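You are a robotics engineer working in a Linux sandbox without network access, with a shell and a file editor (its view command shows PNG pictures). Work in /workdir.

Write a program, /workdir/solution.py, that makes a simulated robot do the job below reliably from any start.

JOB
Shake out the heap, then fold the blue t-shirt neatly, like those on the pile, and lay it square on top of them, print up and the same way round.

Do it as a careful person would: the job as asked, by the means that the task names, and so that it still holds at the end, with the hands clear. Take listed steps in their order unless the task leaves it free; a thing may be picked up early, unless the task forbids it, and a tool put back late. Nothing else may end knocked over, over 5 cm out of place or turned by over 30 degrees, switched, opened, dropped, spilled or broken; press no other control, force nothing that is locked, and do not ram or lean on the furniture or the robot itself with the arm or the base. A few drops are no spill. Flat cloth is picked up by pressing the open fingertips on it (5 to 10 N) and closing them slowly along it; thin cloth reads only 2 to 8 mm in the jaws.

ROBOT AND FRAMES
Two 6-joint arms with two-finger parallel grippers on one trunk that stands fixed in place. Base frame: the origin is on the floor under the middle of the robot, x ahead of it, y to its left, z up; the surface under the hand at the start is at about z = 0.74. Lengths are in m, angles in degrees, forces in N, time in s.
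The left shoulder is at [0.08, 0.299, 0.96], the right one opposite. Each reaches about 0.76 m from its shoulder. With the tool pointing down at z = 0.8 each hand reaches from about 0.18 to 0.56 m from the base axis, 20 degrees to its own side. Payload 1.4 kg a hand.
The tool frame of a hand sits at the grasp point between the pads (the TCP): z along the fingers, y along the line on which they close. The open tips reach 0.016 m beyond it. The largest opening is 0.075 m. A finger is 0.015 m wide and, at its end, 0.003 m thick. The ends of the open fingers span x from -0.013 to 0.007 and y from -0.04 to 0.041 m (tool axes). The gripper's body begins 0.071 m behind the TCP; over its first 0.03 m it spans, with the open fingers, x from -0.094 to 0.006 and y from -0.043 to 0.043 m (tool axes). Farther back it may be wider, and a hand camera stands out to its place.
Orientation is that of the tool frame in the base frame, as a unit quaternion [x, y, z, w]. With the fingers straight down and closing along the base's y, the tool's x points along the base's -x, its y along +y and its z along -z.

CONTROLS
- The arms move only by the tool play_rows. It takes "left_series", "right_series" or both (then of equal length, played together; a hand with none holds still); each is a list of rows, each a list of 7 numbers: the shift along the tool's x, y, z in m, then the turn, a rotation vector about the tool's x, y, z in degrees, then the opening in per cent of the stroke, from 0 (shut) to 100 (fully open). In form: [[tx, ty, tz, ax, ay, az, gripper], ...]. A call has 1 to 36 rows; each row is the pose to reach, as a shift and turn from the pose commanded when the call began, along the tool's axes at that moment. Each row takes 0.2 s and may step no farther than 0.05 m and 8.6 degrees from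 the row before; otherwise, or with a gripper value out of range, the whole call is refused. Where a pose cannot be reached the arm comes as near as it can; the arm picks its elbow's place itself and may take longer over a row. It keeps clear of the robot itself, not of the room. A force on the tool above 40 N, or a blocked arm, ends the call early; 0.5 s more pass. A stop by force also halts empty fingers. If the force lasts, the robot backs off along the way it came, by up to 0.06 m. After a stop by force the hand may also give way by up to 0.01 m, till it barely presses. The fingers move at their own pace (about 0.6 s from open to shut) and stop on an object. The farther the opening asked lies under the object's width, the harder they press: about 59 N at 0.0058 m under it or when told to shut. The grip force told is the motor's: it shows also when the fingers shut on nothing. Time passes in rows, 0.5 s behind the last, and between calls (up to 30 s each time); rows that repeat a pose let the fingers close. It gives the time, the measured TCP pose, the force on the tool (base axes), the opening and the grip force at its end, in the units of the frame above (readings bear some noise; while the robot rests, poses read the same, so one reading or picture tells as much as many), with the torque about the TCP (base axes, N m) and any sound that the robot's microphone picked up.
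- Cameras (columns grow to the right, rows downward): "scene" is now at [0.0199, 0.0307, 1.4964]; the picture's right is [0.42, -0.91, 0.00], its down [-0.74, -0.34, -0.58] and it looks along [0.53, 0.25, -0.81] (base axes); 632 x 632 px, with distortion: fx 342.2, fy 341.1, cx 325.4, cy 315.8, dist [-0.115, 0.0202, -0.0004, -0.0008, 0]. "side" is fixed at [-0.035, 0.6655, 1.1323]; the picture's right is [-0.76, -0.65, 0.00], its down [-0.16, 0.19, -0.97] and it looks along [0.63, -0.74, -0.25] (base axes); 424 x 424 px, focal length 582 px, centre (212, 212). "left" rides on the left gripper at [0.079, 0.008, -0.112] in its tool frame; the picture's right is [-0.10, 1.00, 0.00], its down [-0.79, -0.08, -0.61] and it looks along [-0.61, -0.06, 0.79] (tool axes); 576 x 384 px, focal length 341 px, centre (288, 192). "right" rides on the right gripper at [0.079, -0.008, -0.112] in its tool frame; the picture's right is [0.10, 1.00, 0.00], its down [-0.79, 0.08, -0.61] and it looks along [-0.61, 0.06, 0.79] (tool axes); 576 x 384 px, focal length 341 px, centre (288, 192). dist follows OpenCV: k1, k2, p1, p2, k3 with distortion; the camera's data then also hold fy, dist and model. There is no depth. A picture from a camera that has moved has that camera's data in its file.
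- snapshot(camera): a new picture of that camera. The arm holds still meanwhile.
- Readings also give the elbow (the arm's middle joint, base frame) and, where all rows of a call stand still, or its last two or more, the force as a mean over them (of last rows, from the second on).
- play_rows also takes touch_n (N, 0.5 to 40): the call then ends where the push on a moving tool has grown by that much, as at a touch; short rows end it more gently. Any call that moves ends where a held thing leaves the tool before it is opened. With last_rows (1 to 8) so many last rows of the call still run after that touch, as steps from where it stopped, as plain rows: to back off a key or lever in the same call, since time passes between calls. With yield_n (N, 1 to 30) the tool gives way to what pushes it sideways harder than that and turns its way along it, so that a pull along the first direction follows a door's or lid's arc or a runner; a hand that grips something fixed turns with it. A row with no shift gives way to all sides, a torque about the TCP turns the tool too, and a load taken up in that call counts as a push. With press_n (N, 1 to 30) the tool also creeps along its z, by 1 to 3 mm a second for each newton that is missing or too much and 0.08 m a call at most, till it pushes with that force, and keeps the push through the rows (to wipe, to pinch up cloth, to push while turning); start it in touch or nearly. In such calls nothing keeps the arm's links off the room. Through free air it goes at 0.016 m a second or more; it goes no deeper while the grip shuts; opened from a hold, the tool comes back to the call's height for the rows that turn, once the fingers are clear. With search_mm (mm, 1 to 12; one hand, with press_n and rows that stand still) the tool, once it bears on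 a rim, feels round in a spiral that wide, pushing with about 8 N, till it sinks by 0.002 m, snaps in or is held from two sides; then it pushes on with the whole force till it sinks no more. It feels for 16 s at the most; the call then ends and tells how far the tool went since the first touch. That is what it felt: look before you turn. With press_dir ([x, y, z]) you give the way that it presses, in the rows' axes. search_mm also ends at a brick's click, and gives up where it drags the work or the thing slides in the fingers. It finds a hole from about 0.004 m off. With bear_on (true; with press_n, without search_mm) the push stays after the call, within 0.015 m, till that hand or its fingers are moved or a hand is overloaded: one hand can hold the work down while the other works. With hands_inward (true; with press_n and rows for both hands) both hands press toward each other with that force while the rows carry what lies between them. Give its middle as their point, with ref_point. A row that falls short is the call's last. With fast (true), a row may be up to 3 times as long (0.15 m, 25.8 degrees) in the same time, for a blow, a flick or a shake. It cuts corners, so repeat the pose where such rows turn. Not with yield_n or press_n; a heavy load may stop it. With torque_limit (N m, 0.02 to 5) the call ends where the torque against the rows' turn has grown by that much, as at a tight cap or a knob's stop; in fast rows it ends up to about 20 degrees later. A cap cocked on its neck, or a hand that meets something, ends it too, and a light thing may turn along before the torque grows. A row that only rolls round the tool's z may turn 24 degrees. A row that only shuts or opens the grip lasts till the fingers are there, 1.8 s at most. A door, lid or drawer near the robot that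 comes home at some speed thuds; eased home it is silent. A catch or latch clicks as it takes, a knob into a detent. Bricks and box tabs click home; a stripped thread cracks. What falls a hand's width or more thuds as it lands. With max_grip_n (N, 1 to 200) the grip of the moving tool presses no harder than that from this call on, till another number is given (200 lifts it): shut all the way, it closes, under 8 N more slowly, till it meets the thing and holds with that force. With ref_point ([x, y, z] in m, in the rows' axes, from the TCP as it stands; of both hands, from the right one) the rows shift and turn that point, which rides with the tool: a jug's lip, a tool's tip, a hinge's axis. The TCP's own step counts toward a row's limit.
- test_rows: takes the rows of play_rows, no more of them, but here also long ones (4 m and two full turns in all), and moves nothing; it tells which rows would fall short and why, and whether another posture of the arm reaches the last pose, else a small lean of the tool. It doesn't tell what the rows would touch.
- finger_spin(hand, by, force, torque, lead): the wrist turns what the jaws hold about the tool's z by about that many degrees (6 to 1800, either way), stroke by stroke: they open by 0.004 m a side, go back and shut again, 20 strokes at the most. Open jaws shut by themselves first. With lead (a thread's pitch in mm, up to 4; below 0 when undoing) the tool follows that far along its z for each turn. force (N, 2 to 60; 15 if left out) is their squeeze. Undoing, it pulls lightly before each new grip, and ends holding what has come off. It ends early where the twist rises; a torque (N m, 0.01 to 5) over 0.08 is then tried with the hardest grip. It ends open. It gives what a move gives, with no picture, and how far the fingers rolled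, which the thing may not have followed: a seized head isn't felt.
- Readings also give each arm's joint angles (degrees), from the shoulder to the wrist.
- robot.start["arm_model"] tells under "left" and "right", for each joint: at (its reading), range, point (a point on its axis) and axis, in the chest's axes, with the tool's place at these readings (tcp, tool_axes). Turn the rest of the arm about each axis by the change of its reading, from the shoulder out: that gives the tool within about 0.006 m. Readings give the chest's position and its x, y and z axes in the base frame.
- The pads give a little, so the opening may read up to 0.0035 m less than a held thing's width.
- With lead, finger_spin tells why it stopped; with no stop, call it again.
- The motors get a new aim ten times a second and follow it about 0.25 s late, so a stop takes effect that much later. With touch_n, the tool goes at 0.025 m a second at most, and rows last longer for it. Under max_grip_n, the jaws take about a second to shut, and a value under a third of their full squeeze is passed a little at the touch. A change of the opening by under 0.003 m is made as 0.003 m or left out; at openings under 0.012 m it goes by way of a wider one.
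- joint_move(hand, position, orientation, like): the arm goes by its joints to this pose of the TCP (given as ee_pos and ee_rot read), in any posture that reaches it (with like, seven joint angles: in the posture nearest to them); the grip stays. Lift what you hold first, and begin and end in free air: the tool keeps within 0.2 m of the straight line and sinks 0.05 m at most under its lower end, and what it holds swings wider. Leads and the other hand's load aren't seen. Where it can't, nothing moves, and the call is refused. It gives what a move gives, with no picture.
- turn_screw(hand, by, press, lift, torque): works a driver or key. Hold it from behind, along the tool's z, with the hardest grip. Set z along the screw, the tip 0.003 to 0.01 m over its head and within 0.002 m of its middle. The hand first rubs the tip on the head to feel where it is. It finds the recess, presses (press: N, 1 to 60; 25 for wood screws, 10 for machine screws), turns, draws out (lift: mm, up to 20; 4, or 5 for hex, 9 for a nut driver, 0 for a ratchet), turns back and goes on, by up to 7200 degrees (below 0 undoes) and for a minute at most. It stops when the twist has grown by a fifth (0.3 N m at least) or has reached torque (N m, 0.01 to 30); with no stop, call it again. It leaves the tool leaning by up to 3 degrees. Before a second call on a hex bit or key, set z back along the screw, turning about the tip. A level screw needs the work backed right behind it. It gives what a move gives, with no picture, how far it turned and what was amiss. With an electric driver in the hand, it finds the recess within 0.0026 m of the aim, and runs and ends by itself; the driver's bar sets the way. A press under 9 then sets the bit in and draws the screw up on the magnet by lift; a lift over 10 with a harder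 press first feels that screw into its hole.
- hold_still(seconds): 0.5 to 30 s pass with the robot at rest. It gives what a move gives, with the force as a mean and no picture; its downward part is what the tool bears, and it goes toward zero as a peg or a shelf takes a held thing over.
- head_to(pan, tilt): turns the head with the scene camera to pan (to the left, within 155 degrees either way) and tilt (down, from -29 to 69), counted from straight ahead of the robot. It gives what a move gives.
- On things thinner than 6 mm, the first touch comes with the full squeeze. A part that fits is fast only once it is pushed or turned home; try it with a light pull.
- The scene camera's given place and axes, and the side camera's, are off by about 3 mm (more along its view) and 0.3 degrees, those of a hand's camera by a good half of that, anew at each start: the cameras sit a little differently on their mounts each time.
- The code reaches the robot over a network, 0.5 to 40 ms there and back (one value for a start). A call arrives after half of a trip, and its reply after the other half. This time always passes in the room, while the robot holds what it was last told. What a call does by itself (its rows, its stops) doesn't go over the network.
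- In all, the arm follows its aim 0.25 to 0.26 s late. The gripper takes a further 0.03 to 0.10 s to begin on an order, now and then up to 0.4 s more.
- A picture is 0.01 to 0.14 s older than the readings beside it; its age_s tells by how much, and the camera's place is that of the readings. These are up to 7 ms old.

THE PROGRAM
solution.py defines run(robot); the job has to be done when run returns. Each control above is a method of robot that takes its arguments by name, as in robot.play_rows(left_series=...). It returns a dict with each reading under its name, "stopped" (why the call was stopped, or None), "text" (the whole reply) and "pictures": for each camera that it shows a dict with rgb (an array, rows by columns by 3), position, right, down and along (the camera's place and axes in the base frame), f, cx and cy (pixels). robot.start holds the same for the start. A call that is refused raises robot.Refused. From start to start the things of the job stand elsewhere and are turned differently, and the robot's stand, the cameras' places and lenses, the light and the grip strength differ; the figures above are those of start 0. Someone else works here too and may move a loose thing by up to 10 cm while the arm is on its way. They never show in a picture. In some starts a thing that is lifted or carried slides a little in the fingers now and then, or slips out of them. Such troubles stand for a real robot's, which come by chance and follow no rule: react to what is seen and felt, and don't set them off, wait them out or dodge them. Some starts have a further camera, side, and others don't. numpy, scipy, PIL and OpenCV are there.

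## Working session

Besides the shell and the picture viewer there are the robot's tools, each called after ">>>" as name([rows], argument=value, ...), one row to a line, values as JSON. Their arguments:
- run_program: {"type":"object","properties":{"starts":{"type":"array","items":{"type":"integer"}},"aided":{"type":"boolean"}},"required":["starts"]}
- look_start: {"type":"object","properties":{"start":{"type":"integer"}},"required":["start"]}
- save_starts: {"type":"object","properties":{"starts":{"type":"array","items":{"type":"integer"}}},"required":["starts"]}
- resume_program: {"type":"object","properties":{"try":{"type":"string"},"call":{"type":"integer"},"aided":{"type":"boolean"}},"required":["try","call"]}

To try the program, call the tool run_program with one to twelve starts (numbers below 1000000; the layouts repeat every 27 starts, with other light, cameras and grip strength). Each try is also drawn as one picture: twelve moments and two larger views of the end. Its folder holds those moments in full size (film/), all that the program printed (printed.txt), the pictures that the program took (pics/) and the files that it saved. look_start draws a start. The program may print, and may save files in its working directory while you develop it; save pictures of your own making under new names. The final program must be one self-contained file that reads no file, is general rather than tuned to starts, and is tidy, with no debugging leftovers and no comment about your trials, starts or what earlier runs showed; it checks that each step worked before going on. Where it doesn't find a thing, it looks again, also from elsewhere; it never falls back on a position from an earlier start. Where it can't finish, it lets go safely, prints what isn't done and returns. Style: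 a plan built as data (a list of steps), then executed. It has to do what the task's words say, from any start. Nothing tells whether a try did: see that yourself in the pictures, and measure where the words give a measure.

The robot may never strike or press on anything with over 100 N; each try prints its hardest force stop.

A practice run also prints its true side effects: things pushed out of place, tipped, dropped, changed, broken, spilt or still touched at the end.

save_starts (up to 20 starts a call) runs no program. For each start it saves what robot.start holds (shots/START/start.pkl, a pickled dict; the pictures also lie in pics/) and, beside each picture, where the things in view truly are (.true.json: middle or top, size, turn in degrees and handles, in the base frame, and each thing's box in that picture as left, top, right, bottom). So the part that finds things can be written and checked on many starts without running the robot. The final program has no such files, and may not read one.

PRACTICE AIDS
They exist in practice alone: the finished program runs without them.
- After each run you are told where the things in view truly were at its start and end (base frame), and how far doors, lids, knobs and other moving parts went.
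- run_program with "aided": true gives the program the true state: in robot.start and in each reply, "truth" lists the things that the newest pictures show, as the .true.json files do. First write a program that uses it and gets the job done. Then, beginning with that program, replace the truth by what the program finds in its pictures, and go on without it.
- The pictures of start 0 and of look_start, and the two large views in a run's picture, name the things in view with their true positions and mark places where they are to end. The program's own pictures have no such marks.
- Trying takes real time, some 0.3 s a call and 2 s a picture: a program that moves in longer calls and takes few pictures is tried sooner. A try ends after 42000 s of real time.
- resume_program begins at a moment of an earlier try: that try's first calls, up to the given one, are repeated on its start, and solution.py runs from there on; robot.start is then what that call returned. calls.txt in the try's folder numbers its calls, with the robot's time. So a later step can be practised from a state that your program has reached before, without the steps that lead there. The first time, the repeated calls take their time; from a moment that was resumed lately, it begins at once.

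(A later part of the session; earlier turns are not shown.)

```bash
cd /workdir; cat dev/p2_see.py
```

```text
# ---------------------------------------------------------------- seeing

CELL, CORNER, CELLS = 0.002, np.array([0.1, -0.7]), (500, 750)
GRID = CORNER + CELL * np.stack(np.indices(CELLS), axis=-1)


def project(camera, points):
    """Pixel columns and rows of points in the base frame."""
    ray = np.asarray(points, float) - camera["position"]
    depth = np.maximum(ray @ camera["along"], 1e-3)
    x, y = ray @ camera["right"] / depth, ray @ camera["down"] / depth
    k1, k2, p1, p2, k3 = camera.get("dist", np.zeros(5))
    r2 = np.minimum(x * x + y * y, 4.0)
    scale = 1 + r2 * (k1 + r2 * (k2 + r2 * k3))
    x, y = x * scale + 2 * p1 * x * y + p2 * (r2 + 2 * x * x), y * scale + p1 * (r2 + 2 * y * y) + 2 * p2 * x * y
    return np.stack([camera["f"] * x + camera["cx"], camera.get("fy", camera["f"]) * y + camera["cy"]], axis=-1)


def sample(camera, points):
    pixels = project(camera, points).astype(np.float32)
    picture = cv2.GaussianBlur(np.ascontiguousarray(camera["rgb"]).astype(np.float32), (0, 0), 0.6)
    return cv2.remap(picture, pixels[..., 0], pixels[..., 1], cv2.INTER_LINEAR)


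def white_balance(camera):
    """Gains that give the green table top its standard colour."""
    colours = sample(camera, np.dstack([GRID, np.full(CELLS, TABLE)])[100:340:4, 250:600:4]).reshape(-1, 3)
    greens = colours[(colours[:, 1] > colours[:, 0]) & (colours[:, 1] > 1.05 * colours[:, 2])]
    return np.array([120.0, 148.0, 118.0]) / np.median(greens, axis=0) if len(greens) > 200 else np.ones(3)


def colours_in(picture, darkest=35):
    """Masks of blue cloth, yellow print, white and green table top."""
    r, g, b = np.moveaxis(picture, -1, 0)
    return {"blue": (b > 1.04 * g) & (b > 1.28 * r) & (b > 22),
            "yellow": (r > 1.5 * b) & (g > 1.45 * b) & (r > 0.82 * g) & (r > 80),
            "white": (g < 1.1 * r) & (np.minimum(np.minimum(r, g), b) > 105),
            "green": (g > 1.1 * r) & (g > 1.06 * b) & (g > darkest)}


def colours_at(camera, points):
    return colours_in(sample(camera, points) * white_balance(camera))


def from_above(camera, z):
    return colours_at(camera, np.dstack([GRID, np.full(CELLS, z)]))


def disc(radius):
    size = 2 * round(radius / CELL) + 1
    return cv2.getStructuringElement(cv2.MORPH_ELLIPSE, (size, size))


def morph(mask, operation, radius):
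    return cv2.morphologyEx(mask.astype(np.uint8), operation, disc(radius)) > 0


def area(mask):
    return mask.sum() * CELL**2


def patches(mask, least=0.002):
    """The connected parts of a mask with at least this area, largest first, their holes filled."""
    labels, count = ndimage.label(mask)
    sizes = np.bincount(labels.ravel(), minlength=count + 1)[1:] * CELL**2
    return [ndimage.binary_fill_holes(labels == k + 1) for k in np.argsort(-sizes) if sizes[k] >= least]


def hull(mask):
    filled = np.zeros(CELLS, np.uint8)
    cv2.fillConvexPoly(filled, cv2.convexHull(cv2.findNonZero(mask.astype(np.uint8))), 1)
    return filled > 0


class Shape:
    """A region of the table as seen from above."""

    def __init__(self, mask):
        self.mask, self.points, self.area = mask, GRID[mask], area(mask)
        inside, outside = (cv2.distanceTransform(m.astype(np.uint8), cv2.DIST_L2, 5) for m in (mask, ~mask))
        self.field = CELL * np.where(mask, inside - 0.5, 0.5 - outside)
        contours = cv2.findContours(mask.astype(np.uint8), cv2.RETR_EXTERNAL, cv2.CHAIN_APPROX_NONE)[0]
        self.outline = CORNER + CELL * max(contours, key=len)[:, 0, ::-1]  # has the region on its left

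    def depth(self, points):
        """How far inside the region points lie; below zero outside."""
        cells = (np.asarray(points) - CORNER) / CELL
        return ndimage.map_coordinates(self.field, cells.reshape(-1, 2).T, order=1, mode="nearest").reshape(cells.shape[:-1])

    def tip_at(self, point, radius=0.042):
        """A place to pinch, just inside the outline at a point."""
        return self.points[np.linalg.norm(self.points - point, axis=1) < radius].mean(axis=0)

    def tip_near(self, point):
        return self.tip_at(self.outline[np.argmin(np.linalg.norm(self.outline - point, axis=1))])

    def tip_toward(self, angle):
        return self.tip_at(self.points[np.argmax(self.points @ unit(angle))])

    def far_cuff(self, angle):
        """A cuff at the far end toward a heading, known by the armpit's notch beside it, or None.

        Returns its corner, and 1 if the shoulder goes on to the left from there, else -1.
        """
        cover = cv2.filter2D(self.mask.astype(np.float32), -1, disc(0.032) / disc(0.032).sum())
        bulge = 0.52 - cover[tuple(np.round((self.outline - CORNER) / CELL).astype(int).T)]
        short = (self.outline @ unit(angle)).max() - self.outline @ unit(angle)
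        found = []
        for k in np.flatnonzero((bulge == ndimage.maximum_filter1d(bulge, 25, mode="wrap")) & (bulge > 0.07) & (short < 0.04)):
            near = (k + np.arange(-90, 91)) % len(bulge)
            apart = np.linalg.norm(self.outline[near] - self.outline[k], axis=1)
            notch = (0.01 - bulge[near]).clip(0, 0.16) * (short[near] < 0.17) * np.exp(-((apart - 0.11) / 0.05) ** 2)
            found.append((min(bulge[k], 0.2) * notch.max(), k, 1 if np.argmax(notch) < 90 else -1))
        score, k, side = max(found, default=(0, 0, 0))
        log("  cuff score %.4f" % score, self.outline[k], side)  # DEV
        return (self.outline[k], side) if score > 0.009 else None

    def collar(self, frame):
        """The dip between the collar's two peaks near a frame's origin, and the share of their outline that shows."""
        outs, downs = np.arange(-0.12, 0.121, 0.002), np.arange(-0.05, 0.08, 0.001)
        top = downs[-1] - 0.001 * (self.depth(frame.at(np.stack(np.meshgrid(downs, outs), axis=-1))) / CELL + 0.5).clip(0, 1).sum(axis=1)
        pattern = np.interp(np.abs(outs[22:-22]), [0, 0.028, 0.057, 0.066, 0.076], [0.02, 0.016, 0, 0.009, 0.014])
        bend = np.vander(outs[22:-22], 3)
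        pattern -= bend @ np.linalg.lstsq(bend, pattern, rcond=None)[0]
        match = np.correlate(top, pattern, "same") / (pattern @ pattern) - (outs / 0.07) ** 2
        best = int(np.argmax(np.where(np.abs(outs) < 0.043, match, -9)))
        return frame.at((top[best], outs[best])), match[best]

    def inside_edges(self, frame, along, inset):
        """For each hand the point that lies so far inside its edge of the region, at one place along a frame."""
        own = frame.own(self.points)
        across = own[np.abs(own[:, 0] - along) < 0.015, 1]
        return {"left": frame.at((along, across.max() - inset)), "right": frame.at((along, across.min() + inset))}

    def inside_top(self, frame, out, inset):
        """The point that lies so far inside the region's upper end, at one place across a frame."""
        own = frame.own(self.points)
        return frame.at((own[np.abs(own[:, 1] - out) < 0.004, 0].min() + inset, out))

    def template(self, frame, least):
        """The part of the outline that lies beyond a point of a frame, along both its axes."""
        own = frame.own(self.outline[::10])
        return Template(*[pair for pair in zip(own, own[1:]) if np.all(pair[0] > least)])

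    def box(self, near_angle):
        """Middle, heading and size of the rectangle that fits best, turned about like near_angle."""
        angles = near_angle + np.arange(-45, 45, 0.5)
        spans = [np.percentile(to_local(0, angle, self.outline), [4, 96], axis=0) for angle in angles]
        gaps = [np.abs(to_local(0, angle, self.outline)[:, None] - span).min(axis=(1, 2)).clip(max=0.01).mean()
                for angle, span in zip(angles, spans)]
        best = int(np.argmin(gaps))
        return to_base(0, angles[best], spans[best].mean(axis=0)), angles[best], spans[best][1] - spans[best][0] + CELL


def cloth_in(colours, free):
    """Blue cloth together with its print."""
    large_white = morph(morph(colours["white"], cv2.MORPH_OPEN, 0.022), cv2.MORPH_DILATE, 0.02)
    ink = colours["yellow"] | (colours["white"] & free & ~large_white)
    return morph(colours["blue"] | (morph(colours["blue"] | ink, cv2.MORPH_CLOSE, 0.008) & morph(ink, cv2.MORPH_DILATE, 0.008)),
                 cv2.MORPH_OPEN, 0.003)


def slack_between(camera, left, right):
    """By how much the cloth that hangs between two points is longer than their span."""
    drop = np.arange(-0.05, 0.35, 0.003)
    colours = colours_at(camera, (left + right) / 2 - drop[:, None, None] * [0, 0, 1])
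    span, sag = distance(left, right), drop[np.argmax(colours["blue"] | colours["yellow"])]
    return math.hypot(span, 2 * max(sag, 0)) - span


def reading_error(camera, tip, marks, expected):
    """Shift and turn from where fingertips are read to where they truly lie, judged by the borders of the cloth in their own camera.

    marks gives for each colour that borders on the blue its shape on the table and its height.
    """
    def grown(mask, pixels):
        return cv2.dilate(cv2.morphologyEx(mask.astype(np.uint8), cv2.MORPH_OPEN, np.ones((7, 7))), np.ones((2 * pixels + 1,) * 2)) > 0

    def on_cloth(colour, error):
        turn = Rotation.from_rotvec(error[3:])
        eye, turned = tip + error[:3] + turn.apply(camera["position"] - tip), turn.apply(rays[colour])
        return (eye + turned * (marks[colour][1] - eye[2]) / np.minimum(turned[:, 2:], -0.05))[:, :2]

    def misfits(error, slack):
        gaps = np.concatenate([marks[colour][0].depth(on_cloth(colour, error)) / (slack - 0.002 / rays[colour][:, 2]) for colour in rays])
        return np.append(np.sign(gaps) * np.sqrt(np.log1p(gaps**2) * 60 / max(len(gaps), 150)), (error - expected) / usual)

    colours = colours_in(cv2.GaussianBlur(camera["rgb"].astype(np.float32), (0, 0), 1.2) * white_balance(camera), darkest=60)
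    colours["white"] &= ~grown(colours["yellow"], 14)
    error, usual, rays = expected, np.array([0.009, 0.009, 0.008, 0.03, 0.03, 0.03]), {}
    for colour in marks:
        rows, columns = (a[::3] for a in np.nonzero(grown(colours[colour], 1) & ~grown(colours[colour], 0) & grown(colours["blue"], 10)))
        seen = camera["along"] + (np.outer(columns - camera["cx"], camera["right"]) + np.outer(rows - camera["cy"], camera["down"])) / camera["f"]
        rays[colour] = seen / np.linalg.norm(seen, axis=1, keepdims=True)
        places = on_cloth(colour, error)
        rays[colour] = rays[colour][(np.linalg.norm(places - tip[:2], axis=1) < 0.27) & (rays[colour][:, 2] < -0.2)
                                    & (np.abs(marks[colour][0].depth(places)) < 0.05)]
    for slack in (0.008, 0.0):
        error = least_squares(misfits, error, x_scale=usual, args=(slack,), max_nfev=25).x
    log("  located", (error[:3] * 1000).round(), np.degrees(error[3:]).round(1), "cost %.0f" % (misfits(error, 0) ** 2).sum(), [len(r) for r in rays.values()])  # DEV
    reading_error.seen = {colour: on_cloth(colour, error) for colour in rays}  # DEV
    return error.clip(-3.5 * usual, 3.5 * usual)


class Table:
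    """The table top, the pile on it and the free room beside the pile."""

    def __init__(self, camera):
        colours = from_above(camera, TABLE)
        greens = patches(morph(colours["green"], cv2.MORPH_OPEN, 0.004), 0.1)
        if not greens:
            raise Trouble("the table is not in sight")
        self.top = hull(greens[0])
        self.top_depth = Shape(self.top).depth
        self.pile = self.find_pile(camera)
        taken = morph(self.top & colours["white"], cv2.MORPH_OPEN, 0.003)
        cloth = morph(cloth_in(colours, False) & self.top, cv2.MORPH_DILATE, 0.006)
        open_top = morph((colours["green"] | cloth) & self.top & ~taken, cv2.MORPH_OPEN, 0.004)
        self.board = np.all(np.abs(to_local(*self.pile, GRID) + [0.008, 0]) < BOARD / 2 + 0.004, axis=-1)
        behind_pile = np.all(np.abs(to_local(*self.pile, GRID)) < BOARD / 2 + 0.07, axis=-1) & ~colours["green"]
        self.taken = self.board | (behind_pile & hull(self.pile_seen(cloth)))
        self.free = Shape(patches(open_top | self.taken, 0.1)[0] & ~self.taken)

    def pile_seen(self, cloth):
        return min(patches(cloth, 0.015), key=lambda patch: np.linalg.norm(GRID[patch].mean(axis=0) - self.pile[0]))

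    def find_pile(self, camera):
        """Middle and collar heading of the stack of blue cloth that has a white board round it."""
        colours, found = from_above(camera, PILE_TOP - 0.021), []
        for patch in patches(cloth_in(colours, False) & morph(self.top, cv2.MORPH_DILATE, 0.03), 0.03):
            rim = morph(patch, cv2.MORPH_DILATE, 0.02) & ~patch
            sun = colours["yellow"] & patch
            if colours["white"][rim].mean() > 0.2 and area(sun) > 0.002:
                shape = Shape(patch)
                middle, angle, size = shape.box(heading(shape.points.mean(axis=0) - GRID[sun].mean(axis=0)))
                if np.all(np.abs(size - FOLDED) < 0.04):
                    found.append((middle + 0.002 * unit(angle), angle))
        if not found:
            raise Trouble("the pile is not in sight")
        return found[0]

    def shirt(self, camera, z=TABLE + 0.004, behind_arms=False):
        """The loose shirt, with the middle of the sun in its print if that shows."""
        colours = from_above(camera, z)
        room = morph(self.top, cv2.MORPH_DILATE, 0.03) & ~morph(self.taken, cv2.MORPH_DILATE, 0.004)
        parts = patches(cloth_in(colours, self.free.field > 0.012) & room, 0.002 if behind_arms else 0.008)
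        parts = [part for part in parts if self.top[part].mean() > 0.5]
        if not parts:
            raise Trouble("the shirt is not in sight")
        shirt = Shape(np.any(parts, axis=0) if behind_arms else parts[0])
        sun = morph(colours["yellow"] & shirt.mask, cv2.MORPH_CLOSE, 0.008)
        shirt.sun, shirt.sun_area = GRID[sun].mean(axis=0) if area(sun) > 0.001 else None, area(sun)
        letters = morph(colours["white"] & (shirt.field > 0.01) & ~morph(sun, cv2.MORPH_DILATE, 0.008), cv2.MORPH_OPEN, 0.003)
        shirt.marks = {colour: (Shape(mask), z) for colour, mask in (("green", shirt.mask), ("yellow", sun), ("white", letters)) if mask.any()}
        return shirt


class Template:
    """Stretches of outline that have the cloth on their left."""

    def __init__(self, *stretches):
        points, normals = [], []
        for a, b in np.array([pair for corners in stretches for pair in zip(corners, corners[1:])]):
            count = max(2, round(np.linalg.norm(b - a) / 0.012))
            points += [a + (b - a) * (k + 0.5) / count for k in range(count)]
            normals += [unit(heading(b - a) + 90)] * count
        self.points, self.inward = np.array(points), np.array(normals)

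    def misfit(self, shape, placings):
        """The mean gap, each at most 0.015 m, between outline and template for rows of (x, y, angle)."""
        turn, gap = np.radians(placings[:, 2:]), 0.0
        for offset in (-0.006, 0.006):
            x, y = (self.points + offset * self.inward).T
            placed = np.stack([x * np.cos(turn) - y * np.sin(turn), x * np.sin(turn) + y * np.cos(turn)], axis=-1)
            gap = gap + np.abs(shape.depth(placings[:, None, :2] + placed) - offset) / 2
        return np.minimum(gap, 0.015).mean(axis=1)

    def fit(self, shape, near_angle):
        """Misfit and placing of the best match that is turned about like near_angle."""
        return self.search(shape, GRID[::6, ::6][shape.field[::6, ::6] > 0.02], near_angle + np.arange(-36, 37, 6.0))

    def follow(self, shape, guess):
        """Misfit and placing of the best match close to a guess."""
        middles = guess.at(self.points.mean(axis=0)) + 0.008 * (np.array(list(np.ndindex(11, 11))) - 5)
        return self.search(shape, middles, guess.angle + np.arange(-9, 10, 3.0))

    def search(self, shape, middles, angles):
        def placings(places, turns):
            return np.vstack([np.column_stack([places - to_base(0, turn, pivot), np.full(len(places), turn)]) for turn in turns])

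        pivot, found = self.points.mean(axis=0), []
        trials = placings(middles, angles)
        for best in trials[np.argsort(self.misfit(shape, trials))[:4]]:
            for size in (1.0, 1.0, 0.5, 0.5, 0.25, 0.25, 0.12):
                trials = placings(to_base(best[:2], best[2], pivot) + 0.005 * size * (np.array(list(np.ndindex(3, 3))) - 1),
                                  best[2] + 2.5 * size * np.array([-1, 0, 1]))
                scores = self.misfit(shape, trials)
                best = trials[np.argmin(scores)]
            found.append((float(scores.min()), Placing(best[:2], best[2])))
        return min(found, key=lambda match: match[0])


class Placing:
    """Where the shirt's own coordinates (down from the collar, out to one side) lie on the table."""

    def __init__(self, origin, angle, side=1):
        self.origin, self.angle, self.side = np.array(origin), float(angle), float(side)

    def at(self, points):
        return to_base(self.origin, self.angle, np.asarray(points) * [1, self.side])

    def own(self, points):
        return to_local(self.origin, self.angle, points) * [1, self.side]

    def moved(self, down, out):
        return Placing(self.at((down, out)), self.angle, self.side)

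    def toward(self, other, share):
        return Placing(self.origin + share * (other.origin - self.origin), self.angle + share * (other.angle - self.angle), self.side)


BACK_NECK, COLLAR, SEAM = (0.02, 0.0), (0.0, 0.057), (0.04, 0.152)
CUFF_TOP, CUFF_LOW, ARMPIT, HEM = (0.125, 0.262), (0.21, 0.2), (0.195, 0.17), (0.47, 0.17)
LENGTH, HALF_WIDTH = HEM
BODY = Template([(0.3, -HALF_WIDTH), (LENGTH, -HALF_WIDTH), HEM, (0.3, HALF_WIDTH)])
SUN = (0.175, 0.0)
NEAR_PART = Template([(0.027, 0.12), COLLAR, BACK_NECK, (0.0, -0.057), (0.036, -0.14)],
                     [(0.24, -HALF_WIDTH), (LENGTH, -HALF_WIDTH), (LENGTH, 0.08)])
CREASE = 0.1
ONE_SIDE = Template([(LENGTH, -0.08), (LENGTH, 0.08)], [(0.45, CREASE), (0.04, CREASE)], [COLLAR, BACK_NECK, (0.0, -0.057)])
```

```bash
cd /workdir; sed -n 1,330p dev/p3_job.py
```

```text
# ---------------------------------------------------------------- the job

PARK = {"left": np.array([0.17, 0.55, 0.965, 60, 5, 0]), "right": np.array([0.17, -0.55, 0.965, -60, 5, 0])}
STRIP_WIDTH, PACKET_HEADING = 0.205, -15
# Rows of the swing that lays the shirt out: place along the shirt, height, and share of the hands' turn.
FLING = [(0.34, 0.54, 0), (0.22, 0.53, 0), (0.1, 0.53, 0), (0.1, 0.515, 0), (0.1, 0.43, 0.03), (0.165, 0.33, 0.16), (0.24, 0.26, 0.3),
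         (0.3, 0.2, 0.44), (0.35, 0.145, 0.58), (0.39, 0.095, 0.72), (0.42, 0.055, 0.85), (0.44, 0.028, 0.95), (0.452, 0.012, 1)]
# Waypoints for turning the shirt over by a held line: way still to go, height, and bank of the hands.
TURN_OVER = [(0.37, 0.47, 55), (0.27, 0.38, 55), (0.15, 0.26, 55), (0.05, 0.12, 55), (0.0, 0.025, 50)]
TURN_FOLDED = [(0.4, 0.385, 15), (0.3, 0.29, 15), (0.15, 0.165, 15), (0.06, 0.08, 15), (0.0, 0.012, 15)]
SCOOP_BANK, ALL_LAYERS, SIDE = 65, 0.003, {"left": 1, "right": -1}
DRAWS = np.arange(0.04, 0.125, 0.01)
TUNE = {}


def at_height(pose, z):
    return np.array([*pose[:2], z, *pose[3:]])


def arm_swing(hand, point):
    return Rotation.from_euler("z", heading(point[:2] - SHOULDER[hand][:2]), degrees=True)


def along_crease(points, angle, height, bank):
    """Poses of hands that face each other and hold a ridge that runs along a heading."""
    return {hand: np.array([*points[hand], TABLE + np.broadcast_to(height, 2)[k], angle + 180 * k, 5, bank * (1 - 2 * k)]) for k, hand in enumerate(HANDS)}


def lying(hand, point, z, angle, bank=SCOOP_BANK):
    """A pose with the fingers pointing along a heading, one above the other."""
    return np.array([*point, z, angle + 90 * SIDE[hand], 0, -bank * SIDE[hand]])


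def within_reach(hand, point):
    away = point - SHOULDER[hand][:2]
    return point - max(0, np.linalg.norm(away) - 0.757) * unit(heading(away))


def roomiest(table, side, angles, on_table, in_reach, nearest=0.24):
    """The placing that best keeps some points on the free table top and others within a hand's reach."""
    x, y, angle = (a.ravel() for a in np.meshgrid(np.arange(0.22, 0.6, 0.008), np.arange(-0.24, 0.56, 0.008), angles))
    cos, sin = np.cos(np.radians(angle)), np.sin(np.radians(angle))

    def placed(point):
        return np.stack([x + point[0] * cos - side * point[1] * sin, y + point[0] * sin + side * point[1] * cos], axis=-1)

    margins = [table.free.depth(placed(point)) for point in on_table]
    for hand, point, reach in in_reach:
        margins += [reach - np.linalg.norm(placed(point) - SHOULDER[hand][:2], axis=1), placed(point)[:, 0] - nearest]
    best = int(np.argmin(np.exp(-np.array(margins).clip(-0.3) / 0.012).sum(axis=0)))
    log("  station", x[best], y[best], angle[best], np.array(margins)[:, best])  # DEV
    return Placing((x[best], y[best]), angle[best], side)


class Job:
    def __init__(self, robot):
        self.robot, self.arms = robot, Arms(robot)
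        self.table = self.spreading = self.flat = self.face_down = self.strip = self.shirt = self.hem_toward = self.placing = None
        self.let_go_at, self.errors_seen = [], {hand: [np.zeros(6)] for hand in HANDS}

    # ------------------------------------------------------------ looking

    def picture(self, tag="", camera="scene"):
        reply = self.robot.snapshot(camera=camera)
        log_look(reply, tag)  # DEV
        return reply["pictures"][camera]

    def park(self):
        arms = self.arms
        hands = [hand for hand in HANDS if distance(arms.pose[hand][:3], PARK[hand][:3]) > 0.02]
        if hands:
            arms.play({hand: [(arms.shifted(hand, up=max(0, 0.88 - arms.pose[hand][2])), None), (PARK[hand], 50)]
                       for hand in hands}, speed=0.55)
        for hand in sorted(arms.unsure):
            arms.anchor(hand)

    def survey(self):
        """Finds table and pile, and chooses where to spread the shirt and where to fold it."""
        self.park()
        for pan, tilt in ((3, 55), (-15, 52), (15, 50), (0, 45)):
            self.robot.head_to(pan=pan, tilt=tilt)
            try:
                return self.lay_out(Table(self.picture("survey")))
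            except Trouble as trouble:
                missing = trouble
        raise missing

    def lay_out(self, table):
        self.table, self.arms.pile = table, table.pile
        self.spreading = roomiest(
            table, -1, np.arange(70, 135, 3.0),
            [(0, -0.02), (0.54, -0.02), (-0.02, 0.2), (0.57, 0.2), (0.06, 0.39), (0.47, 0.39), (0.6, 0.14)],
            [("right", (0, 0), PINCH_REACH), ("left", (0.54, 0), PINCH_REACH), ("left", (0.14, 0.33), PINCH_REACH),
             ("left", (0.42, 0.33), PINCH_REACH), ("right", (0.1, 0.27), PINCH_REACH), ("right", (0, 0.4), 0.78)])
        self.flat = roomiest(
            table, 1, np.arange(-110, -55, 2.0),
            [(0.04, -0.152), (0.14, -0.22), (LENGTH + 0.015, -HALF_WIDTH), (LENGTH + 0.015, 0), (LENGTH, HALF_WIDTH), CUFF_TOP, CUFF_LOW],
            [("left", (0.44, 0.12), 0.72), ("right", (0.04, -0.12), 0.7)])
        self.strip = roomiest(
            table, 1, np.arange(-100, -40, 2.0),
            [(0, -0.11), (LENGTH - 0.01, 0.17), (LENGTH - 0.01, 0.08), (LENGTH - 0.01, 0), (LENGTH - 0.01, -0.1), (0.13, -0.16)],
            [("right", (0.035, -0.08), 0.66), ("right", (0.45, 0.16), 0.69), ("left", (0.36, 0.075), 0.61), ("left", (0.14, -0.195), 0.6)])
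        cuffs = [self.strip.at((0.13, out - 0.272)) for out in DRAWS]
        cramped = sum(cuff[0] < 0.23 or table.top_depth(cuff) < 0.015 for cuff in cuffs[:-1])
        self.face_down = self.strip.moved(0, DRAWS[cramped])
        log("  pile", table.pile)  # DEV

    def clear_view(self, tag="", z=TABLE + 0.004):
        """Takes the hands out of the way and looks for the shirt, and whether the pile is where it was."""
        self.park()
        camera = self.picture(tag)
        try:
            if distance(self.table.find_pile(camera)[0], self.table.pile[0]) > 0.015:
                self.lay_out(Table(camera))
        except Trouble:
            pass
        try:
            self.shirt = self.table.shirt(camera, z)
        except Trouble:
            self.survey()
            self.shirt = self.table.shirt(self.picture(tag), z)
        return self.shirt

    # ------------------------------------------------------------ holding cloth

    def spot(self, hand, target):
        """The place nearest to a target where a hand can pinch the shirt."""
        shirt = self.shirt
        inside = np.clip(shirt.depth(target) - CELL, 0.006, 0.016) if shirt.depth(target) > 0.008 else 0.016
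        points = shirt.points[(shirt.field[shirt.mask] > inside) & (self.table.top_depth(shirt.points) > 0.016)]
        too_far = np.linalg.norm(points - SHOULDER[hand][:2], axis=1) > PINCH_REACH + 0.01
        return points[np.argmin(np.linalg.norm(points - target, axis=1) + too_far)]

    def grips(self, points, leans=None, errors=None):
        """Poses in which the hands can pinch at these points, or None."""
        wishes = {}
        for hand, point in points.items():
            away = point - SHOULDER[hand][:2]
            far = max(0.0, np.linalg.norm(away) - 0.42)
            wishes[hand] = facing(hand, point - (0.004 + 0.2 * far**2) * unit(heading(away)), TABLE - 0.012 - 0.06 * far)
            if leans:
                wishes[hand][3:5] = leans[hand]
            if errors:
                wishes[hand][:3] -= errors[hand] * [1, 1, 0.6]
        poses, gap = self.arms.resolved(wishes)
        log("  grips", points, poses, round(gap, 3))  # DEV
        in_reach = all(distance(poses[hand][:2], wishes[hand][:2]) < 0.02 for hand in poses)
        return poses if in_reach and gap > 0.015 and min(map(self.table.top_depth, points.values())) > 0.012 else None

    def sight(self, poses, z=0.79):
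        """Holds the hands over these poses; returns how far their cameras show them to be from their readings."""
        if poses is None:
            raise Trouble("the cloth is out of reach")
        self.arms.play({hand: [(at_height(poses[hand], z + up), 50) for up in (0.06, 0.02, 0)] + [(None, None)] for hand in poses}, speed=0.5)
        return {hand: self.sighted_error(hand, self.shirt.marks) for hand in poses}

    def expected_error(self, hand, point):
        """Shift and turn by which a hand's reading is likely to be off over a point, from the errors seen so far."""
        return arm_swing(hand, point).apply(np.median(self.errors_seen[hand], axis=0).reshape(2, 3)).ravel()

    def sighted_error(self, hand, marks):
        tip = self.arms.position(hand)
        error = reading_error(self.picture("sight", hand), tip, marks, self.expected_error(hand, tip))
        self.errors_seen[hand].append(arm_swing(hand, tip).inv().apply(error.reshape(2, 3)).ravel())
        return error[:3]

    def pinch(self, points, leans=None, errors=None):
        """Presses the open fingertips on the cloth and closes them along it; a hand that misses tries farther in."""
        arms, middle = self.arms, self.shirt.points.mean(axis=0)
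        for attempt in range(3):
            poses = self.grips(points, leans, errors)
            if poses is None:
                raise Trouble("the cloth is out of reach")
            if any(arms.pose[hand][2] > 0.8 for hand in poses):
                arms.play({hand: [(at_height(pose, z), 50) for z in (0.85, 0.81)] for hand, pose in poses.items()}, speed=0.5)
            arms.play({hand: [(at_height(pose, z), 50 + 15 * attempt) for z in (0.79, 0.77, 0.75, 0.737, pose[2] - 0.003 * attempt)]
                       + [(None, None), (None, 0)] for hand, pose in poses.items()})
            points = {hand: point + 0.016 * unit(heading(middle - point)) for hand, point in points.items() if not arms.holds(hand)}
            if not points:
                return
            log("  MISS", list(points))  # DEV
        raise Trouble("the fingers catch no cloth")

    def pinch_exactly(self, points, leans):
        errors = self.sight(self.grips(points, leans))
        self.pinch(points, leans, errors)
        for hand in points: self.picture("pinched", hand)  # DEV
        return errors

    def scoop(self, edges, angles, bite):
        """Slides each hand's lower finger along a heading under a point of an edge, and grips all layers there."""
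        def play(rows):
            arms.play({hand: [(lying(hand, edges[hand] + way * unit(angles[hand]) - errors[hand][:2], level[hand] + height, angles[hand]), opening)
                              for way, height, opening in rows] for hand in edges})

        arms, errors = self.arms, {hand: self.expected_error(hand, edges[hand])[:3] for hand in edges}
        arms.play({hand: [(lying(hand, edges[hand], 0.86, angles[hand]), 60)] for hand in edges}, speed=0.5)
        level = {hand: TABLE - errors[hand][2] for hand in edges}
        play([(-0.016, height, 60) for height in (0.06, 0.04, 0.02, 0.006, 0.004)])
        level = {hand: arms.position(hand)[2] - 0.02 for hand in edges}
        for hand in edges: self.picture("pinched", hand)  # DEV
        play([(share * (bite - 0.006), 0.016, 60) for share in (0, 0.33, 0.67, 1, 1)])
        for hand in edges: self.picture("pinched", hand)  # DEV
        play([(bite, height, opening) for height, opening in ((0.004, 55), (-0.003, 35), (-0.008, 15), (-0.008, 0), (-0.008, 0))])
        for hand in edges: self.picture("pinched", hand)  # DEV
        if min(map(arms.width, edges)) < ALL_LAYERS:
            self.slip_out(angles)
            raise Trouble("the fingers do not catch all layers")
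        return errors

    def slip_out(self, angles):
        """Opens the fingers that scooped an edge and draws them out against their headings."""
        arms = self.arms
        arms.play({hand: [(arms.pose[hand] + [*(-out * unit(angle)), up, 0, 0, 0], opening)
                          for out, up, opening in ((0, 0.014, None), (0, 0.02, 45), (0.02, 0.022, None), (0.065, 0.024, None), (0.08, 0.06, None))]
                   for hand, angle in angles.items()})

    def check_hold(self, hands):
        for hand in hands:
            if not self.arms.holds(hand):
                raise Trouble(f"the {hand} hand has lost the cloth")

    def release(self, hands, press=0.0):
        """Opens the fingers, smoothing the pinched cloth out if they press on it, and draws them off it."""
        arms = self.arms
        self.let_go_at = [arms.position(hand)[:2] for hand in hands]
        arms.play({hand: [(arms.shifted(hand, up=-press), None), (None, 50), (arms.shifted(hand, back=0.025), None),
                          (arms.shifted(hand, up=0.025, back=0.045), None)] for hand in hands})

    def brush_off(self, angle):
        """Opens the fingers at the end of a fold and goes on along a heading, so that the edge falls that way."""
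        arms = self.arms
        arms.play({hand: [(None, 40)] + [(arms.pose[hand] + [*(way * unit(angle)), up, 0, 0, 0], None) for way, up in ((0.015, 0.012), (0.04, 0.02), (0.05, 0.06))]
                   for hand in HANDS})

    def shake(self, hands):
        arms = self.arms
        arms.play({hand: [(arms.shifted(hand, up=-0.09), None), (arms.pose[hand], None)] * 2 + [(None, None)] for hand in hands}, speed=0.65)
        self.check_hold(hands)

    def carry(self, stages, speed):
        self.arms.play({hand: [(stage[hand], None) for stage in stages] for hand in stages[0]}, speed=speed)

    def catch_up(self):
        """Moves the hands on by what they trail their commands along the table."""
        arms = self.arms
        lag = {hand: (arms.pose[hand][:2] - arms.position(hand)[:2]).clip(-0.02, 0.02) for hand in HANDS}
        self.carry([{hand: arms.pose[hand] + [*lag[hand], 0, 0, 0, 0] for hand in HANDS}], speed=0.1)

    def lay_line(self):
        """Lifts the shirt with the left hand, shakes it and lays it down at full length, the held point to the right."""
        def over(along, z, tilt):
            return {"left": facing("left", self.spreading.at((along, 0.14)), z, tilt)}

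        lift = max(0.0, 0.87 - self.arms.pose["left"][2])
        self.carry([{"left": self.arms.shifted("left", up=lift)}, over(0.46, 1.36, 80)], speed=0.5)
        self.shake(["left"])
        self.carry([over(0.58, 1.33, 80), over(0.01, 0.765, 10)], speed=0.33)
        self.release(["left"])
        self.hem_toward = None

    def lay_across(self, ends):
        """Lifts the shirt by two ends, pulls it taut, shakes it and draws it over the table toward the robot."""
        def across(out=0.22, z=1.2, tilt=70):
            start = max(0.0, (0.5 - span) / 2)
            return {hand: facing(hand, self.spreading.at((along, out)), z, tilt) for hand, along in zip(HANDS, (start + span, start))}

        arms = self.arms
        self.pinch(ends)
        span = min(0.5, distance(*map(arms.position, HANDS)) - 0.01)
        self.carry([{hand: arms.shifted(hand, up=0.1) for hand in HANDS}, across()], speed=0.4)
        for _ in range(4):
            self.check_hold(HANDS)
            slack = slack_between(self.picture("held"), *map(arms.position, HANDS))
            log("  span %.3f slack %.3f" % (span, slack))  # DEV
            if slack < 0.002 or span >= 0.56:
                break
            span = min(0.56, span + float(np.clip(slack, 0.01, 0.12)))
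            self.carry([across()], speed=0.225)
            if slack < 0.02:
                break
        self.shake(HANDS)
        hang = TABLE + (0.35 if span > 0.45 else 0.43)
        self.carry([across(0.44, hang + 0.06, 80), across(0.43, hang - 0.02, 75), across(0.0, TABLE + 0.145, 35), across(0.0, 0.752, 8)], speed=0.3)
        self.release(HANDS)
        self.hem_toward = self.spreading.angle - 90

    def lay_by_hem(self, corners):
        """Lifts the shirt by its hem, shakes it, swings it out and draws it flat over the folding place."""
        def place(down, height, tilt=8, towards=self.flat.angle, yaws=None):
            return {hand: facing(hand, to_base(self.flat.at((down, 0)), towards, (0, side * span / 2)), TABLE + height, tilt,
                                 yaws and yaws[hand]) for hand, side in zip(HANDS, (1, -1))}

        def swung(down, height, share):
            return {hand: np.append(pose[:3], (first[hand] + share * (last[hand] - first[hand]))[3:])
                    for hand, pose in place(down, height).items()}

        arms = self.arms
        self.pinch(corners)
        across = arms.position("left") - arms.position("right")
        span, towards = np.linalg.norm(across), wrap(heading(across) - 90)
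        untwisted = {hand: arms.pose[hand][3] + self.flat.angle - towards for hand in HANDS}
        first, last = arms.resolved(place(*FLING[2][:2], 80))[0], arms.resolved(place(*FLING[-1][:2], yaws=untwisted))[0]
        turning = np.linspace(towards, self.flat.angle, 2 + int(abs(towards - self.flat.angle) / 30))[:-1]
        self.carry([{hand: arms.shifted(hand, up=0.1) for hand in HANDS}] + [place(0.3, 0.54, 70, angle) for angle in turning]
                   + [swung(*FLING[0])], speed=0.4)
        self.shake(HANDS)
        self.carry([swung(*row) for row in FLING[1:]], speed=0.7)
        self.check_hold(HANDS)
        self.release(HANDS, press=0.018)
        self.hem_toward = self.flat.angle

    def turn_over(self, shoulder, hem, line, path):
        """Lifts the flat shirt along a line from its near shoulder to its hem and lays it down with that line on the far side."""
        def place(frame, out, height, bank):
            return along_crease({"left": frame.at((0.03, out)), "right": frame.at((0.03 + span, out))}, frame.angle, height, bank)

        arms, angle = self.arms, heading(hem - shoulder)
        self.pinch_exactly({"left": self.spot("left", shoulder), "right": self.spot("right", hem)}, {"left": (angle, 5), "right": (angle + 180, 5)})
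        shoulder, hem = (arms.position(hand)[:2] for hand in HANDS)
        span, angle = distance(shoulder, hem) + 0.02, heading(hem - shoulder)
        stages = [place(line, -way, height, bank) for way, height, bank in path]
        self.carry([place(Placing(shoulder - 0.034 * unit(angle), angle), 0.01, 0.1, 10), stages[0]], speed=0.3)
        self.check_hold(HANDS)
        self.picture("draping")  # DEV
        self.carry(stages[1:], speed=0.2)
        self.check_hold(HANDS)
        self.release(HANDS, press=0.008)
```

```bash
cd /workdir; sed -n 331,800p dev/p3_job.py; cat dev/d_log.py dev/d_resume.py dev/d_tail.py
```

```text
        self.hem_toward = self.flat.angle

    # ------------------------------------------------------------ steps

    def shake_out(self):
        """Lifts the heap by its near edge, shakes it and lays it down in a line."""
        shirt = self.clear_view("heap")
        self.pinch({"left": self.spot("left", shirt.tip_toward(heading(SHOULDER["left"][:2] / 2 - shirt.points.mean(axis=0))))})
        self.lay_line()

    def spread(self):
        """Lays the shirt out by one pair of ends after another till both corners of its hem lie open."""
        for _ in range(ROUNDS):
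            self.clear_view("laid")
            ends = self.cuff_grips()
            if self.hem_grips(0.0047 if ends else 0.0065):
                return
            if not ends:
                self.pinch({"left": self.loose_end()})
                self.lay_line()
                shirt = self.clear_view("line")
                ends = {hand: self.spot(hand, shirt.tip_toward(self.spreading.angle + turn)) for hand, turn in zip(HANDS, (0, 180))}
            if distance(*ends.values()) > 0.3:
                self.lay_across(ends)
        raise Trouble("the shirt does not open")

    def hem_grips(self, tolerance):
        """Points in the corners of the hem, or None."""
        shirt = self.shirt
        if self.hem_toward is None or shirt.area < 0.08:
            return None
        misfit, body = BODY.fit(shirt, self.hem_toward)
        log("  body misfit %.4f area %.3f" % (misfit, shirt.area), body.at((LENGTH, 0)), body.angle)  # DEV
        tips = {hand: shirt.tip_near(body.at((LENGTH, side * HALF_WIDTH))) for hand, side in zip(HANDS, (1, -1))}
        return self.reachable(tips) if misfit < tolerance else None

    def reachable(self, tips):
        points = {hand: self.spot(hand, tip) for hand, tip in tips.items()}
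        return points if all(distance(tips[hand], points[hand]) < 0.025 for hand in tips) and self.grips(points) else None

    def cuff_grips(self):
        """Points at the ends of the two sleeves, when one shows at the far end and the other was just let go; or None."""
        cuff = self.hem_toward == self.spreading.angle - 90 and self.shirt.far_cuff(self.hem_toward)
        if not cuff:
            return None
        ends = (self.let_go_at[0], cuff[0]) if cuff[1] > 0 else (cuff[0], self.let_go_at[1])
        return self.reachable({hand: self.shirt.tip_near(end + 0.2 * (end - np.mean(ends, axis=0))) for hand, end in zip(HANDS, ends)})

    def loose_end(self):
        """Where to take the shirt next: the end that hung lowest, if that is in reach."""
        turns = (-90, 0, 90) if self.hem_toward == self.spreading.angle - 90 else (0, -90, 90) if self.hem_toward is None else (60, -60)
        points = next(filter(None, (self.reachable({"left": self.shirt.tip_toward(self.spreading.angle + turn)}) for turn in turns)), None)
        return points["left"] if points else self.spot("left", self.spreading.at((0.35, 0.15)))

    def lay_flat(self):
        """Lays the shirt out by its hem, and turns it over if need be, till it lies flat on its back."""
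        for attempt in range(3):
            corners = self.hem_grips(0.008)
            if corners is None:
                break
            self.lay_by_hem(corners)
            if self.lies_flat(0.0062 + 0.001 * attempt):
                return
            if self.shirt.sun is None and self.shirt.area > 0.12:
                self.turn_over(*self.placing.at([(0.04, -0.14), (LENGTH, -0.15)]), self.flat.moved(0, 0.21), TURN_OVER)
                if self.lies_flat(0.0062 + 0.001 * attempt):
                    return
        raise Trouble("the shirt does not lie flat on its back")

    def lies_flat(self, tolerance):
        shirt = self.clear_view("flat")
        misfit, self.placing = NEAR_PART.fit(shirt, self.flat.angle)
        log("  flat misfit %.4f area %.3f sun %.4f" % (misfit, shirt.area, shirt.sun_area), self.placing.origin, self.placing.angle, shirt.sun is not None and self.placing.own(shirt.sun))  # DEV
        return misfit < tolerance and shirt.sun_area > 0.005 and distance(self.placing.own(shirt.sun), SUN) < 0.025

    def fold_far_side(self):
        """Lifts the shirt along a crease, so that the side beyond it falls behind, and lays it on its face."""
        sun = self.shirt.sun
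        chest = Placing(sun, self.shirt.collar_heading(sun, self.placing.angle + 180) - 180)
        self.turn_over(chest.at((0.028 - SUN[0], -0.01 - CREASE)), self.placing.at((LENGTH, -0.02 - CREASE)), self.face_down.moved(0, CREASE), TURN_FOLDED)

    def fold_near_side(self):
        """Takes the near cuff and hem corner, draws the shirt closer by them and turns that side over onto the back."""
        def stage(frame, own, height, bank):
            return along_crease({hand: frame.at(own[k]) - errors[hand][:2] for k, hand in enumerate(HANDS)}, frame.angle, height, bank)

        arms, shirt = self.arms, self.clear_view("one side", TABLE + 0.006)
        misfit, body = ONE_SIDE.fit(shirt, self.face_down.angle)
        points = {"left": self.spot("left", shirt.tip_toward(body.angle - 100)),
                  "right": self.spot("right", shirt.tip_near(body.at((LENGTH + 0.01, -HALF_WIDTH - 0.01))))}
        own = np.array([body.own(points[hand]) for hand in HANDS])
        log("  one side misfit %.4f" % misfit, body.origin, body.angle, own)  # DEV
        errors = self.pinch_exactly(points, {"left": (body.angle, 5), "right": (body.angle + 180, 5)})
        goal = self.strip.moved(self.strip.own(body.origin)[0] / 2, max(0, 0.225 - self.strip.at(own[0])[0]))
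        self.carry([{hand: at_height(arms.pose[hand], TABLE + 0.014) for hand in HANDS}, stage(goal, own, 0.018, -10)], speed=0.15)
        far_edge = [body.own(shirt.inside_edges(body, along, 0.002)["left"])[1] for along in (0.1, 0.41)]
        misfit, body = shirt.template(body, (-1, -0.08)).follow(self.table.shirt(self.picture("drawn"), TABLE + 0.006, True), goal)
        first = np.array([body.own((arms.position(hand) + errors[hand])[:2]) for hand in HANDS])
        last = first * [1, -1] + np.outer(np.subtract(far_edge, STRIP_WIDTH), [0, 2]) + [[0.012, -0.006], [0.0, -0.012]]
        log("  drawn misfit %.4f" % misfit, body.origin, body.angle, first, last)  # DEV
        self.carry([stage(body, (first + last) / 2 + cos * (first - last) / 2, 0.016 + sin * (0.006 + 0.3 * (last - first)[:, 1]), 12 * cos - 22)
                    for cos, sin in map(unit, range(30, 181, 30))], speed=0.15)
        self.catch_up()
        self.check_hold(HANDS)
        self.picture("draped")  # DEV
        self.brush_off(body.angle + 90)

    def fold_in_half(self):
        """Takes the shoulders, draws the strip taut by them and lays them on the corners of the hem."""
        arms, shirt = self.arms, self.clear_view("strip", TABLE + 0.008)
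        middle, angle, size = shirt.box(self.strip.angle)
        strip, draw = Placing(middle, angle), 0.05 * unit(angle + 180)
        top, bottom = np.percentile(strip.own(shirt.outline)[:, 0], [5, 95])
        shoulders = {hand: shirt.inside_top(strip, strip.own(point)[1], 0.016) for hand, point in shirt.inside_edges(strip, top + 0.04, 0.022).items()}
        log("  strip", middle, angle, size, top, bottom, shoulders)  # DEV
        leans = {"left": (angle + 65, 25), "right": (angle + 100, 15)}
        last_errors = self.sight(self.grips(shirt.inside_edges(strip, bottom - 0.115, 0.03), leans))
        errors = self.pinch_exactly(shoulders, {"left": (angle + 65, 8), "right": (angle + 122, 35)})
        first = {hand: arms.pose[hand] + [*draw, 0, 0, 0, 0] for hand in HANDS}
        self.carry([{hand: at_height(poses[hand], TABLE + 0.022 - errors[hand][2]) for hand in HANDS} for poses in (arms.pose, first)], speed=0.15)
        misfit, drawn = shirt.template(strip, (-0.05, -1)).follow(self.table.shirt(self.picture("drawn"), TABLE + 0.008, True), strip.moved(-0.05, 0))
        hem = drawn.moved(bottom, strip.own(sum(shirt.inside_edges(strip, bottom - 0.05, 0).values()) / 2)[1])
        held = {hand: (arms.position(hand) + errors[hand])[:2] for hand in HANDS}
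        log("  hem misfit %.4f" % misfit, hem.origin, hem.angle, [hem.own(held[hand]) for hand in HANDS], [strip.own(shoulders[hand]) for hand in HANDS])  # DEV
        landing = {hand: hem.at((top - strip.own(shoulders[hand])[0] - 0.026 + 0.004 * SIDE[hand], (hem.own(held[hand]) + strip.own(shoulders[hand]))[1] / 2 - 0.003))
                   for hand in HANDS}
        last = {hand: np.array([*landing[hand] - last_errors[hand][:2], 0, *leans[hand], bank]) for hand, bank in zip(HANDS, (0, 30))}
        self.carry([{hand: at_height(first[hand] + share * (last[hand] - first[hand]), TABLE + height - last_errors[hand][2]) for hand in HANDS}
                    for share, height in ((0.1, 0.1), (0.3, 0.16), (0.5, 0.17), (0.7, 0.135), (0.9, 0.07), (1, 0.022))], speed=0.2)
        self.catch_up()
        self.check_hold(HANDS)
        self.picture("draped")  # DEV
        self.brush_off(hem.angle)

    def packet(self, near_angle):
        """Where the folded shirt lies, and its size."""
        middle, angle, size = self.clear_view("packet", TABLE + 0.012).box(near_angle)
        log("  packet", middle, angle, size)  # DEV
        return Placing(middle, angle), size

    def turn_packet(self):
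        """Draws the folded shirt round by a corner of its fold till the collar points away."""
        arms, (packet, size) = self.arms, self.packet(self.strip.angle)
        self.scoop({"left": packet.at((-size[0] / 2, size[1] / 2 - 0.04))}, {"left": packet.angle + 15}, 0.028)
        start, pivot, turn = arms.pose["left"][:2], packet.at((-0.02, -0.115)), PACKET_HEADING - packet.angle
        self.carry([{"left": lying("left", to_base(pivot, share * turn, start - pivot), TABLE + 0.02, packet.angle + 15 + share * turn, SCOOP_BANK - 42 * share)}
                    for share in np.linspace(0, 1, 5)], speed=0.15)
        self.picture("draped")  # DEV
        self.slip_out({"left": PACKET_HEADING})

    def lay_on_pile(self):
        """Lifts the folded shirt by its sides, next to the collar, and draws it onto the pile."""
        def inward(frame):
            return {hand: frame.angle - 50 * SIDE[hand] for hand in HANDS}

        def stage(frame, z, laid):
            """Poses that have the fold at a frame's origin and at height z, with a share of the shirt laid down."""
            poses = {}
            for hand, (length, out) in held.items():
                point = frame.at((length * laid - 0.02 * (1 - laid), out))
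                error = self.expected_error(hand, point)
                poses[hand] = lying(hand, within_reach(hand, point - error[:2]), z + 0.018 + (length - 0.01) * (1 - laid**1.4) - error[2], inward(frame)[hand])
            return poses

        arms, (packet, size) = self.arms, self.packet(PACKET_HEADING)
        start, goal = packet.moved(-size[0] / 2, 0), Placing(*self.table.pile).moved(-size[0] / 2, 0)
        corners = {hand: goal.at((size[0] - 0.045, 0.07 * SIDE[hand])) for hand in HANDS}
        too_far = {hand: min(0.025, distance(corners[hand], within_reach(hand, corners[hand]))) for hand in HANDS}
        errors = self.scoop({hand: self.shirt.inside_edges(start, size[0] - 0.075 - too_far[hand], 0)[hand] for hand in HANDS}, inward(start), 0.048)
        held = {hand: start.own((arms.position(hand) + errors[hand])[:2]) for hand in HANDS}
        log("  held", held)  # DEV
        self.carry([{hand: arms.shifted(hand, up=0.04) for hand in HANDS}] + [stage(start, TABLE, laid) for laid in (0.7, 0.4)]
                   + [stage(start.moved(0.09, 0), PILE_TOP + 0.03, 0)], speed=0.2)
        self.picture("hanging")  # DEV
        self.side_look("hanging")  # DEV
        start, arms.pile_top = start.moved(0.09, 0), PILE_TOP + 0.025
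        self.carry([stage(start.toward(goal, share), PILE_TOP + 0.03, 0) for share in (0.33, 0.67, 0.9, 1, 1)], speed=0.2)
        self.check_hold(HANDS)
        self.picture("hanging")  # DEV
        self.carry([stage(goal, PILE_TOP, laid) for laid in np.linspace(0, 1, 7)], speed=0.18)
        self.catch_up()
        self.picture("placed held")  # DEV
        for hand in HANDS: self.picture("placed held", hand)  # DEV
        self.slip_out(inward(goal))
        self.park()
        self.picture("final")  # DEV
        self.side_look("final")  # DEV

    def side_look(self, tag):  # DEV
        try: log_look(self.robot.snapshot(camera="side"), tag)  # DEV
        except self.robot.Refused: pass  # DEV

    def let_go(self):
        """Lowers whatever is held onto the table, opens the hands and takes them clear."""
        arms = self.arms
        for _ in range(4):
            try:
                empty = [hand for hand in HANDS if arms.opening[hand] < 10 and not arms.holds(hand)]
                if empty:
                    arms.play({hand: [(None, 50)] for hand in empty})
                holding = [hand for hand in HANDS if arms.holds(hand)]
                if self.spreading and any(arms.pose[hand][2] > 0.82 for hand in holding):
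                    self.carry([{hand: facing(hand, self.spreading.at((0.4 if hand == "left" else 0.12, 0.1)), 0.78) for hand in holding}], speed=0.3)
                if holding:
                    self.release(holding)
                    self.hem_toward = None
                return self.park()
            except (Trouble, self.robot.Refused):
                continue


# Each step: what it does, how, and which step to go back to if it fails.
PLAN = [
    ("find the table and the pile", Job.survey, 0),
    ("shake out the heap", Job.shake_out, 1),
    ("spread the shirt", Job.spread, 2),
    ("lay it flat", Job.lay_flat, 2),
    ("fold its far side in", Job.fold_far_side, 2),
    ("fold its near side in", Job.fold_near_side, 2),
    ("fold it in half", Job.fold_in_half, 2),
    ("turn it round", Job.turn_packet, 2),
    ("lay it on the pile", Job.lay_on_pile, 2),
]
ROUNDS, SETBACKS = 8, 6


def run(robot):
    robot = Counting(robot)  # DEV
    job, step, setbacks = Job(robot), 0, 0
    while step < len(PLAN):
        name, action, back_to = PLAN[step]
        log("STEP", name, "t", job.arms.reading["time"])  # DEV
        try:
            action(job)
            step += 1
            if step == 1 and robot.start["time"] > 0: step = resume(job)  # DEV
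        except (Trouble, robot.Refused) as trouble:
            log("TROUBLE", trouble)  # DEV
            job.let_go()
            setbacks += 1
            if setbacks > SETBACKS or step > 3:
                print(f"Not done: {name} ({trouble}).")
                return
            step = back_to
import time, pickle, json, traceback
np.set_printoptions(precision=3, suppress=True, linewidth=200, legacy="1.25")
LOG = {"t0": time.time(), "n": 0, "moves": [], "looks": [], "time": 0, "limit": 200, "step": ""}
def log(*a):
    if a[0] == "STEP": LOG["step"] = a[1]
    with open("log.txt", "a") as f: print(*a, file=f)
class TimeUp(Exception): pass
class Counting:
    def __init__(s, r): s._r = r; s.start = r.start; s.Refused = r.Refused
    def __getattr__(s, name):
        def f(**kw):
            early = LOG["step"].startswith(("shake", "spread"))
            if early and LOG["time"] > LOG["limit"] and name == "snapshot": raise TimeUp()
            o = getattr(s._r, name)(**kw); LOG["n"] += 1; LOG["last"] = o; LOG["time"] = o.get("time", LOG["time"])
            if name == "joint_move": log("  #%d joint_move" % LOG["n"], o["time"])
            return o
        return f
def log_move(arms, paths, chunk):
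    r = arms.reading
    s = f"  #{LOG['n']} t={r['time']} real={time.time()-LOG['t0']:.0f} rows={len(chunk)}" + (f" STOP={r['stopped']}" if r['stopped'] else "")
    gap = min(arm_gaps(row.get('left', arms.pose['left'])[None, :6], row.get('right', arms.pose['right'])[None, :6])[0, 0] for row in chunk)
    if gap < 0.06: s += f" gap={gap:.3f}"
    for h in paths:
        s += f"\n      {h[0]} {arms.pose[h][:3]} y{arms.pose[h][3]:.0f} t{arms.pose[h][4]:.0f} b{arms.pose[h][5]:.0f} err={((arms.position(h)-arms.pose[h][:3])*1000).round().astype(int)} F={np.round(r[h+'_wrist_force']).astype(int)} w={arms.width(h)*1000:.1f}"
    extra = [l for l in r['text'].split('\n') if not l.startswith(('left_', 'right_', 'time', 'chest', 'head', 'left joints allow', 'right joints allow'))]
    if extra: s += f"\n      TEXT {extra}"
    log(s)
    LOG["moves"].append(dict(n=LOG['n'], rows=chunk, r={k: v for k, v in r.items() if k not in ('pictures', 'arm_model')}))
    pickle.dump(LOG["moves"], open("moves.pkl", "wb"))
def log_look(reply, tag=""):
    t = [t for t in reply.get("truth", []) if t["name"] == "blue t-shirt"]
    log(f"  #{LOG['n']} LOOK {tag}", *([{k: v for k, v in t[0].items() if k not in ("name", "corners")}] if t else []))
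    LOG["looks"].append(dict(n=LOG['n'], tag=tag, truth=reply.get("truth"), r={k: v for k, v in reply.items() if k not in ('pictures', 'text', 'arm_model', 'truth')}))
    pickle.dump(LOG["looks"], open("looks.pkl", "wb"))




def resume(job):
    LOG["limit"] = job.arms.reading["time"] + 60
    job.hem_toward = job.flat.angle
    job.lies_flat(1)
    area, sun = job.shirt.area, job.shirt.sun
    if area < 0.07: return 8 if heading(job.shirt.points.mean(axis=0) - sun) > -45 else 7
    return 6 if area < 0.115 else 5 if sun is None else 4


_run = run
def run(robot):
    try: _run(robot)
    except TimeUp: log("TIME UP")
    except Exception: log(traceback.format_exc()); print("CRASH")
    log("END", LOG["time"])
```

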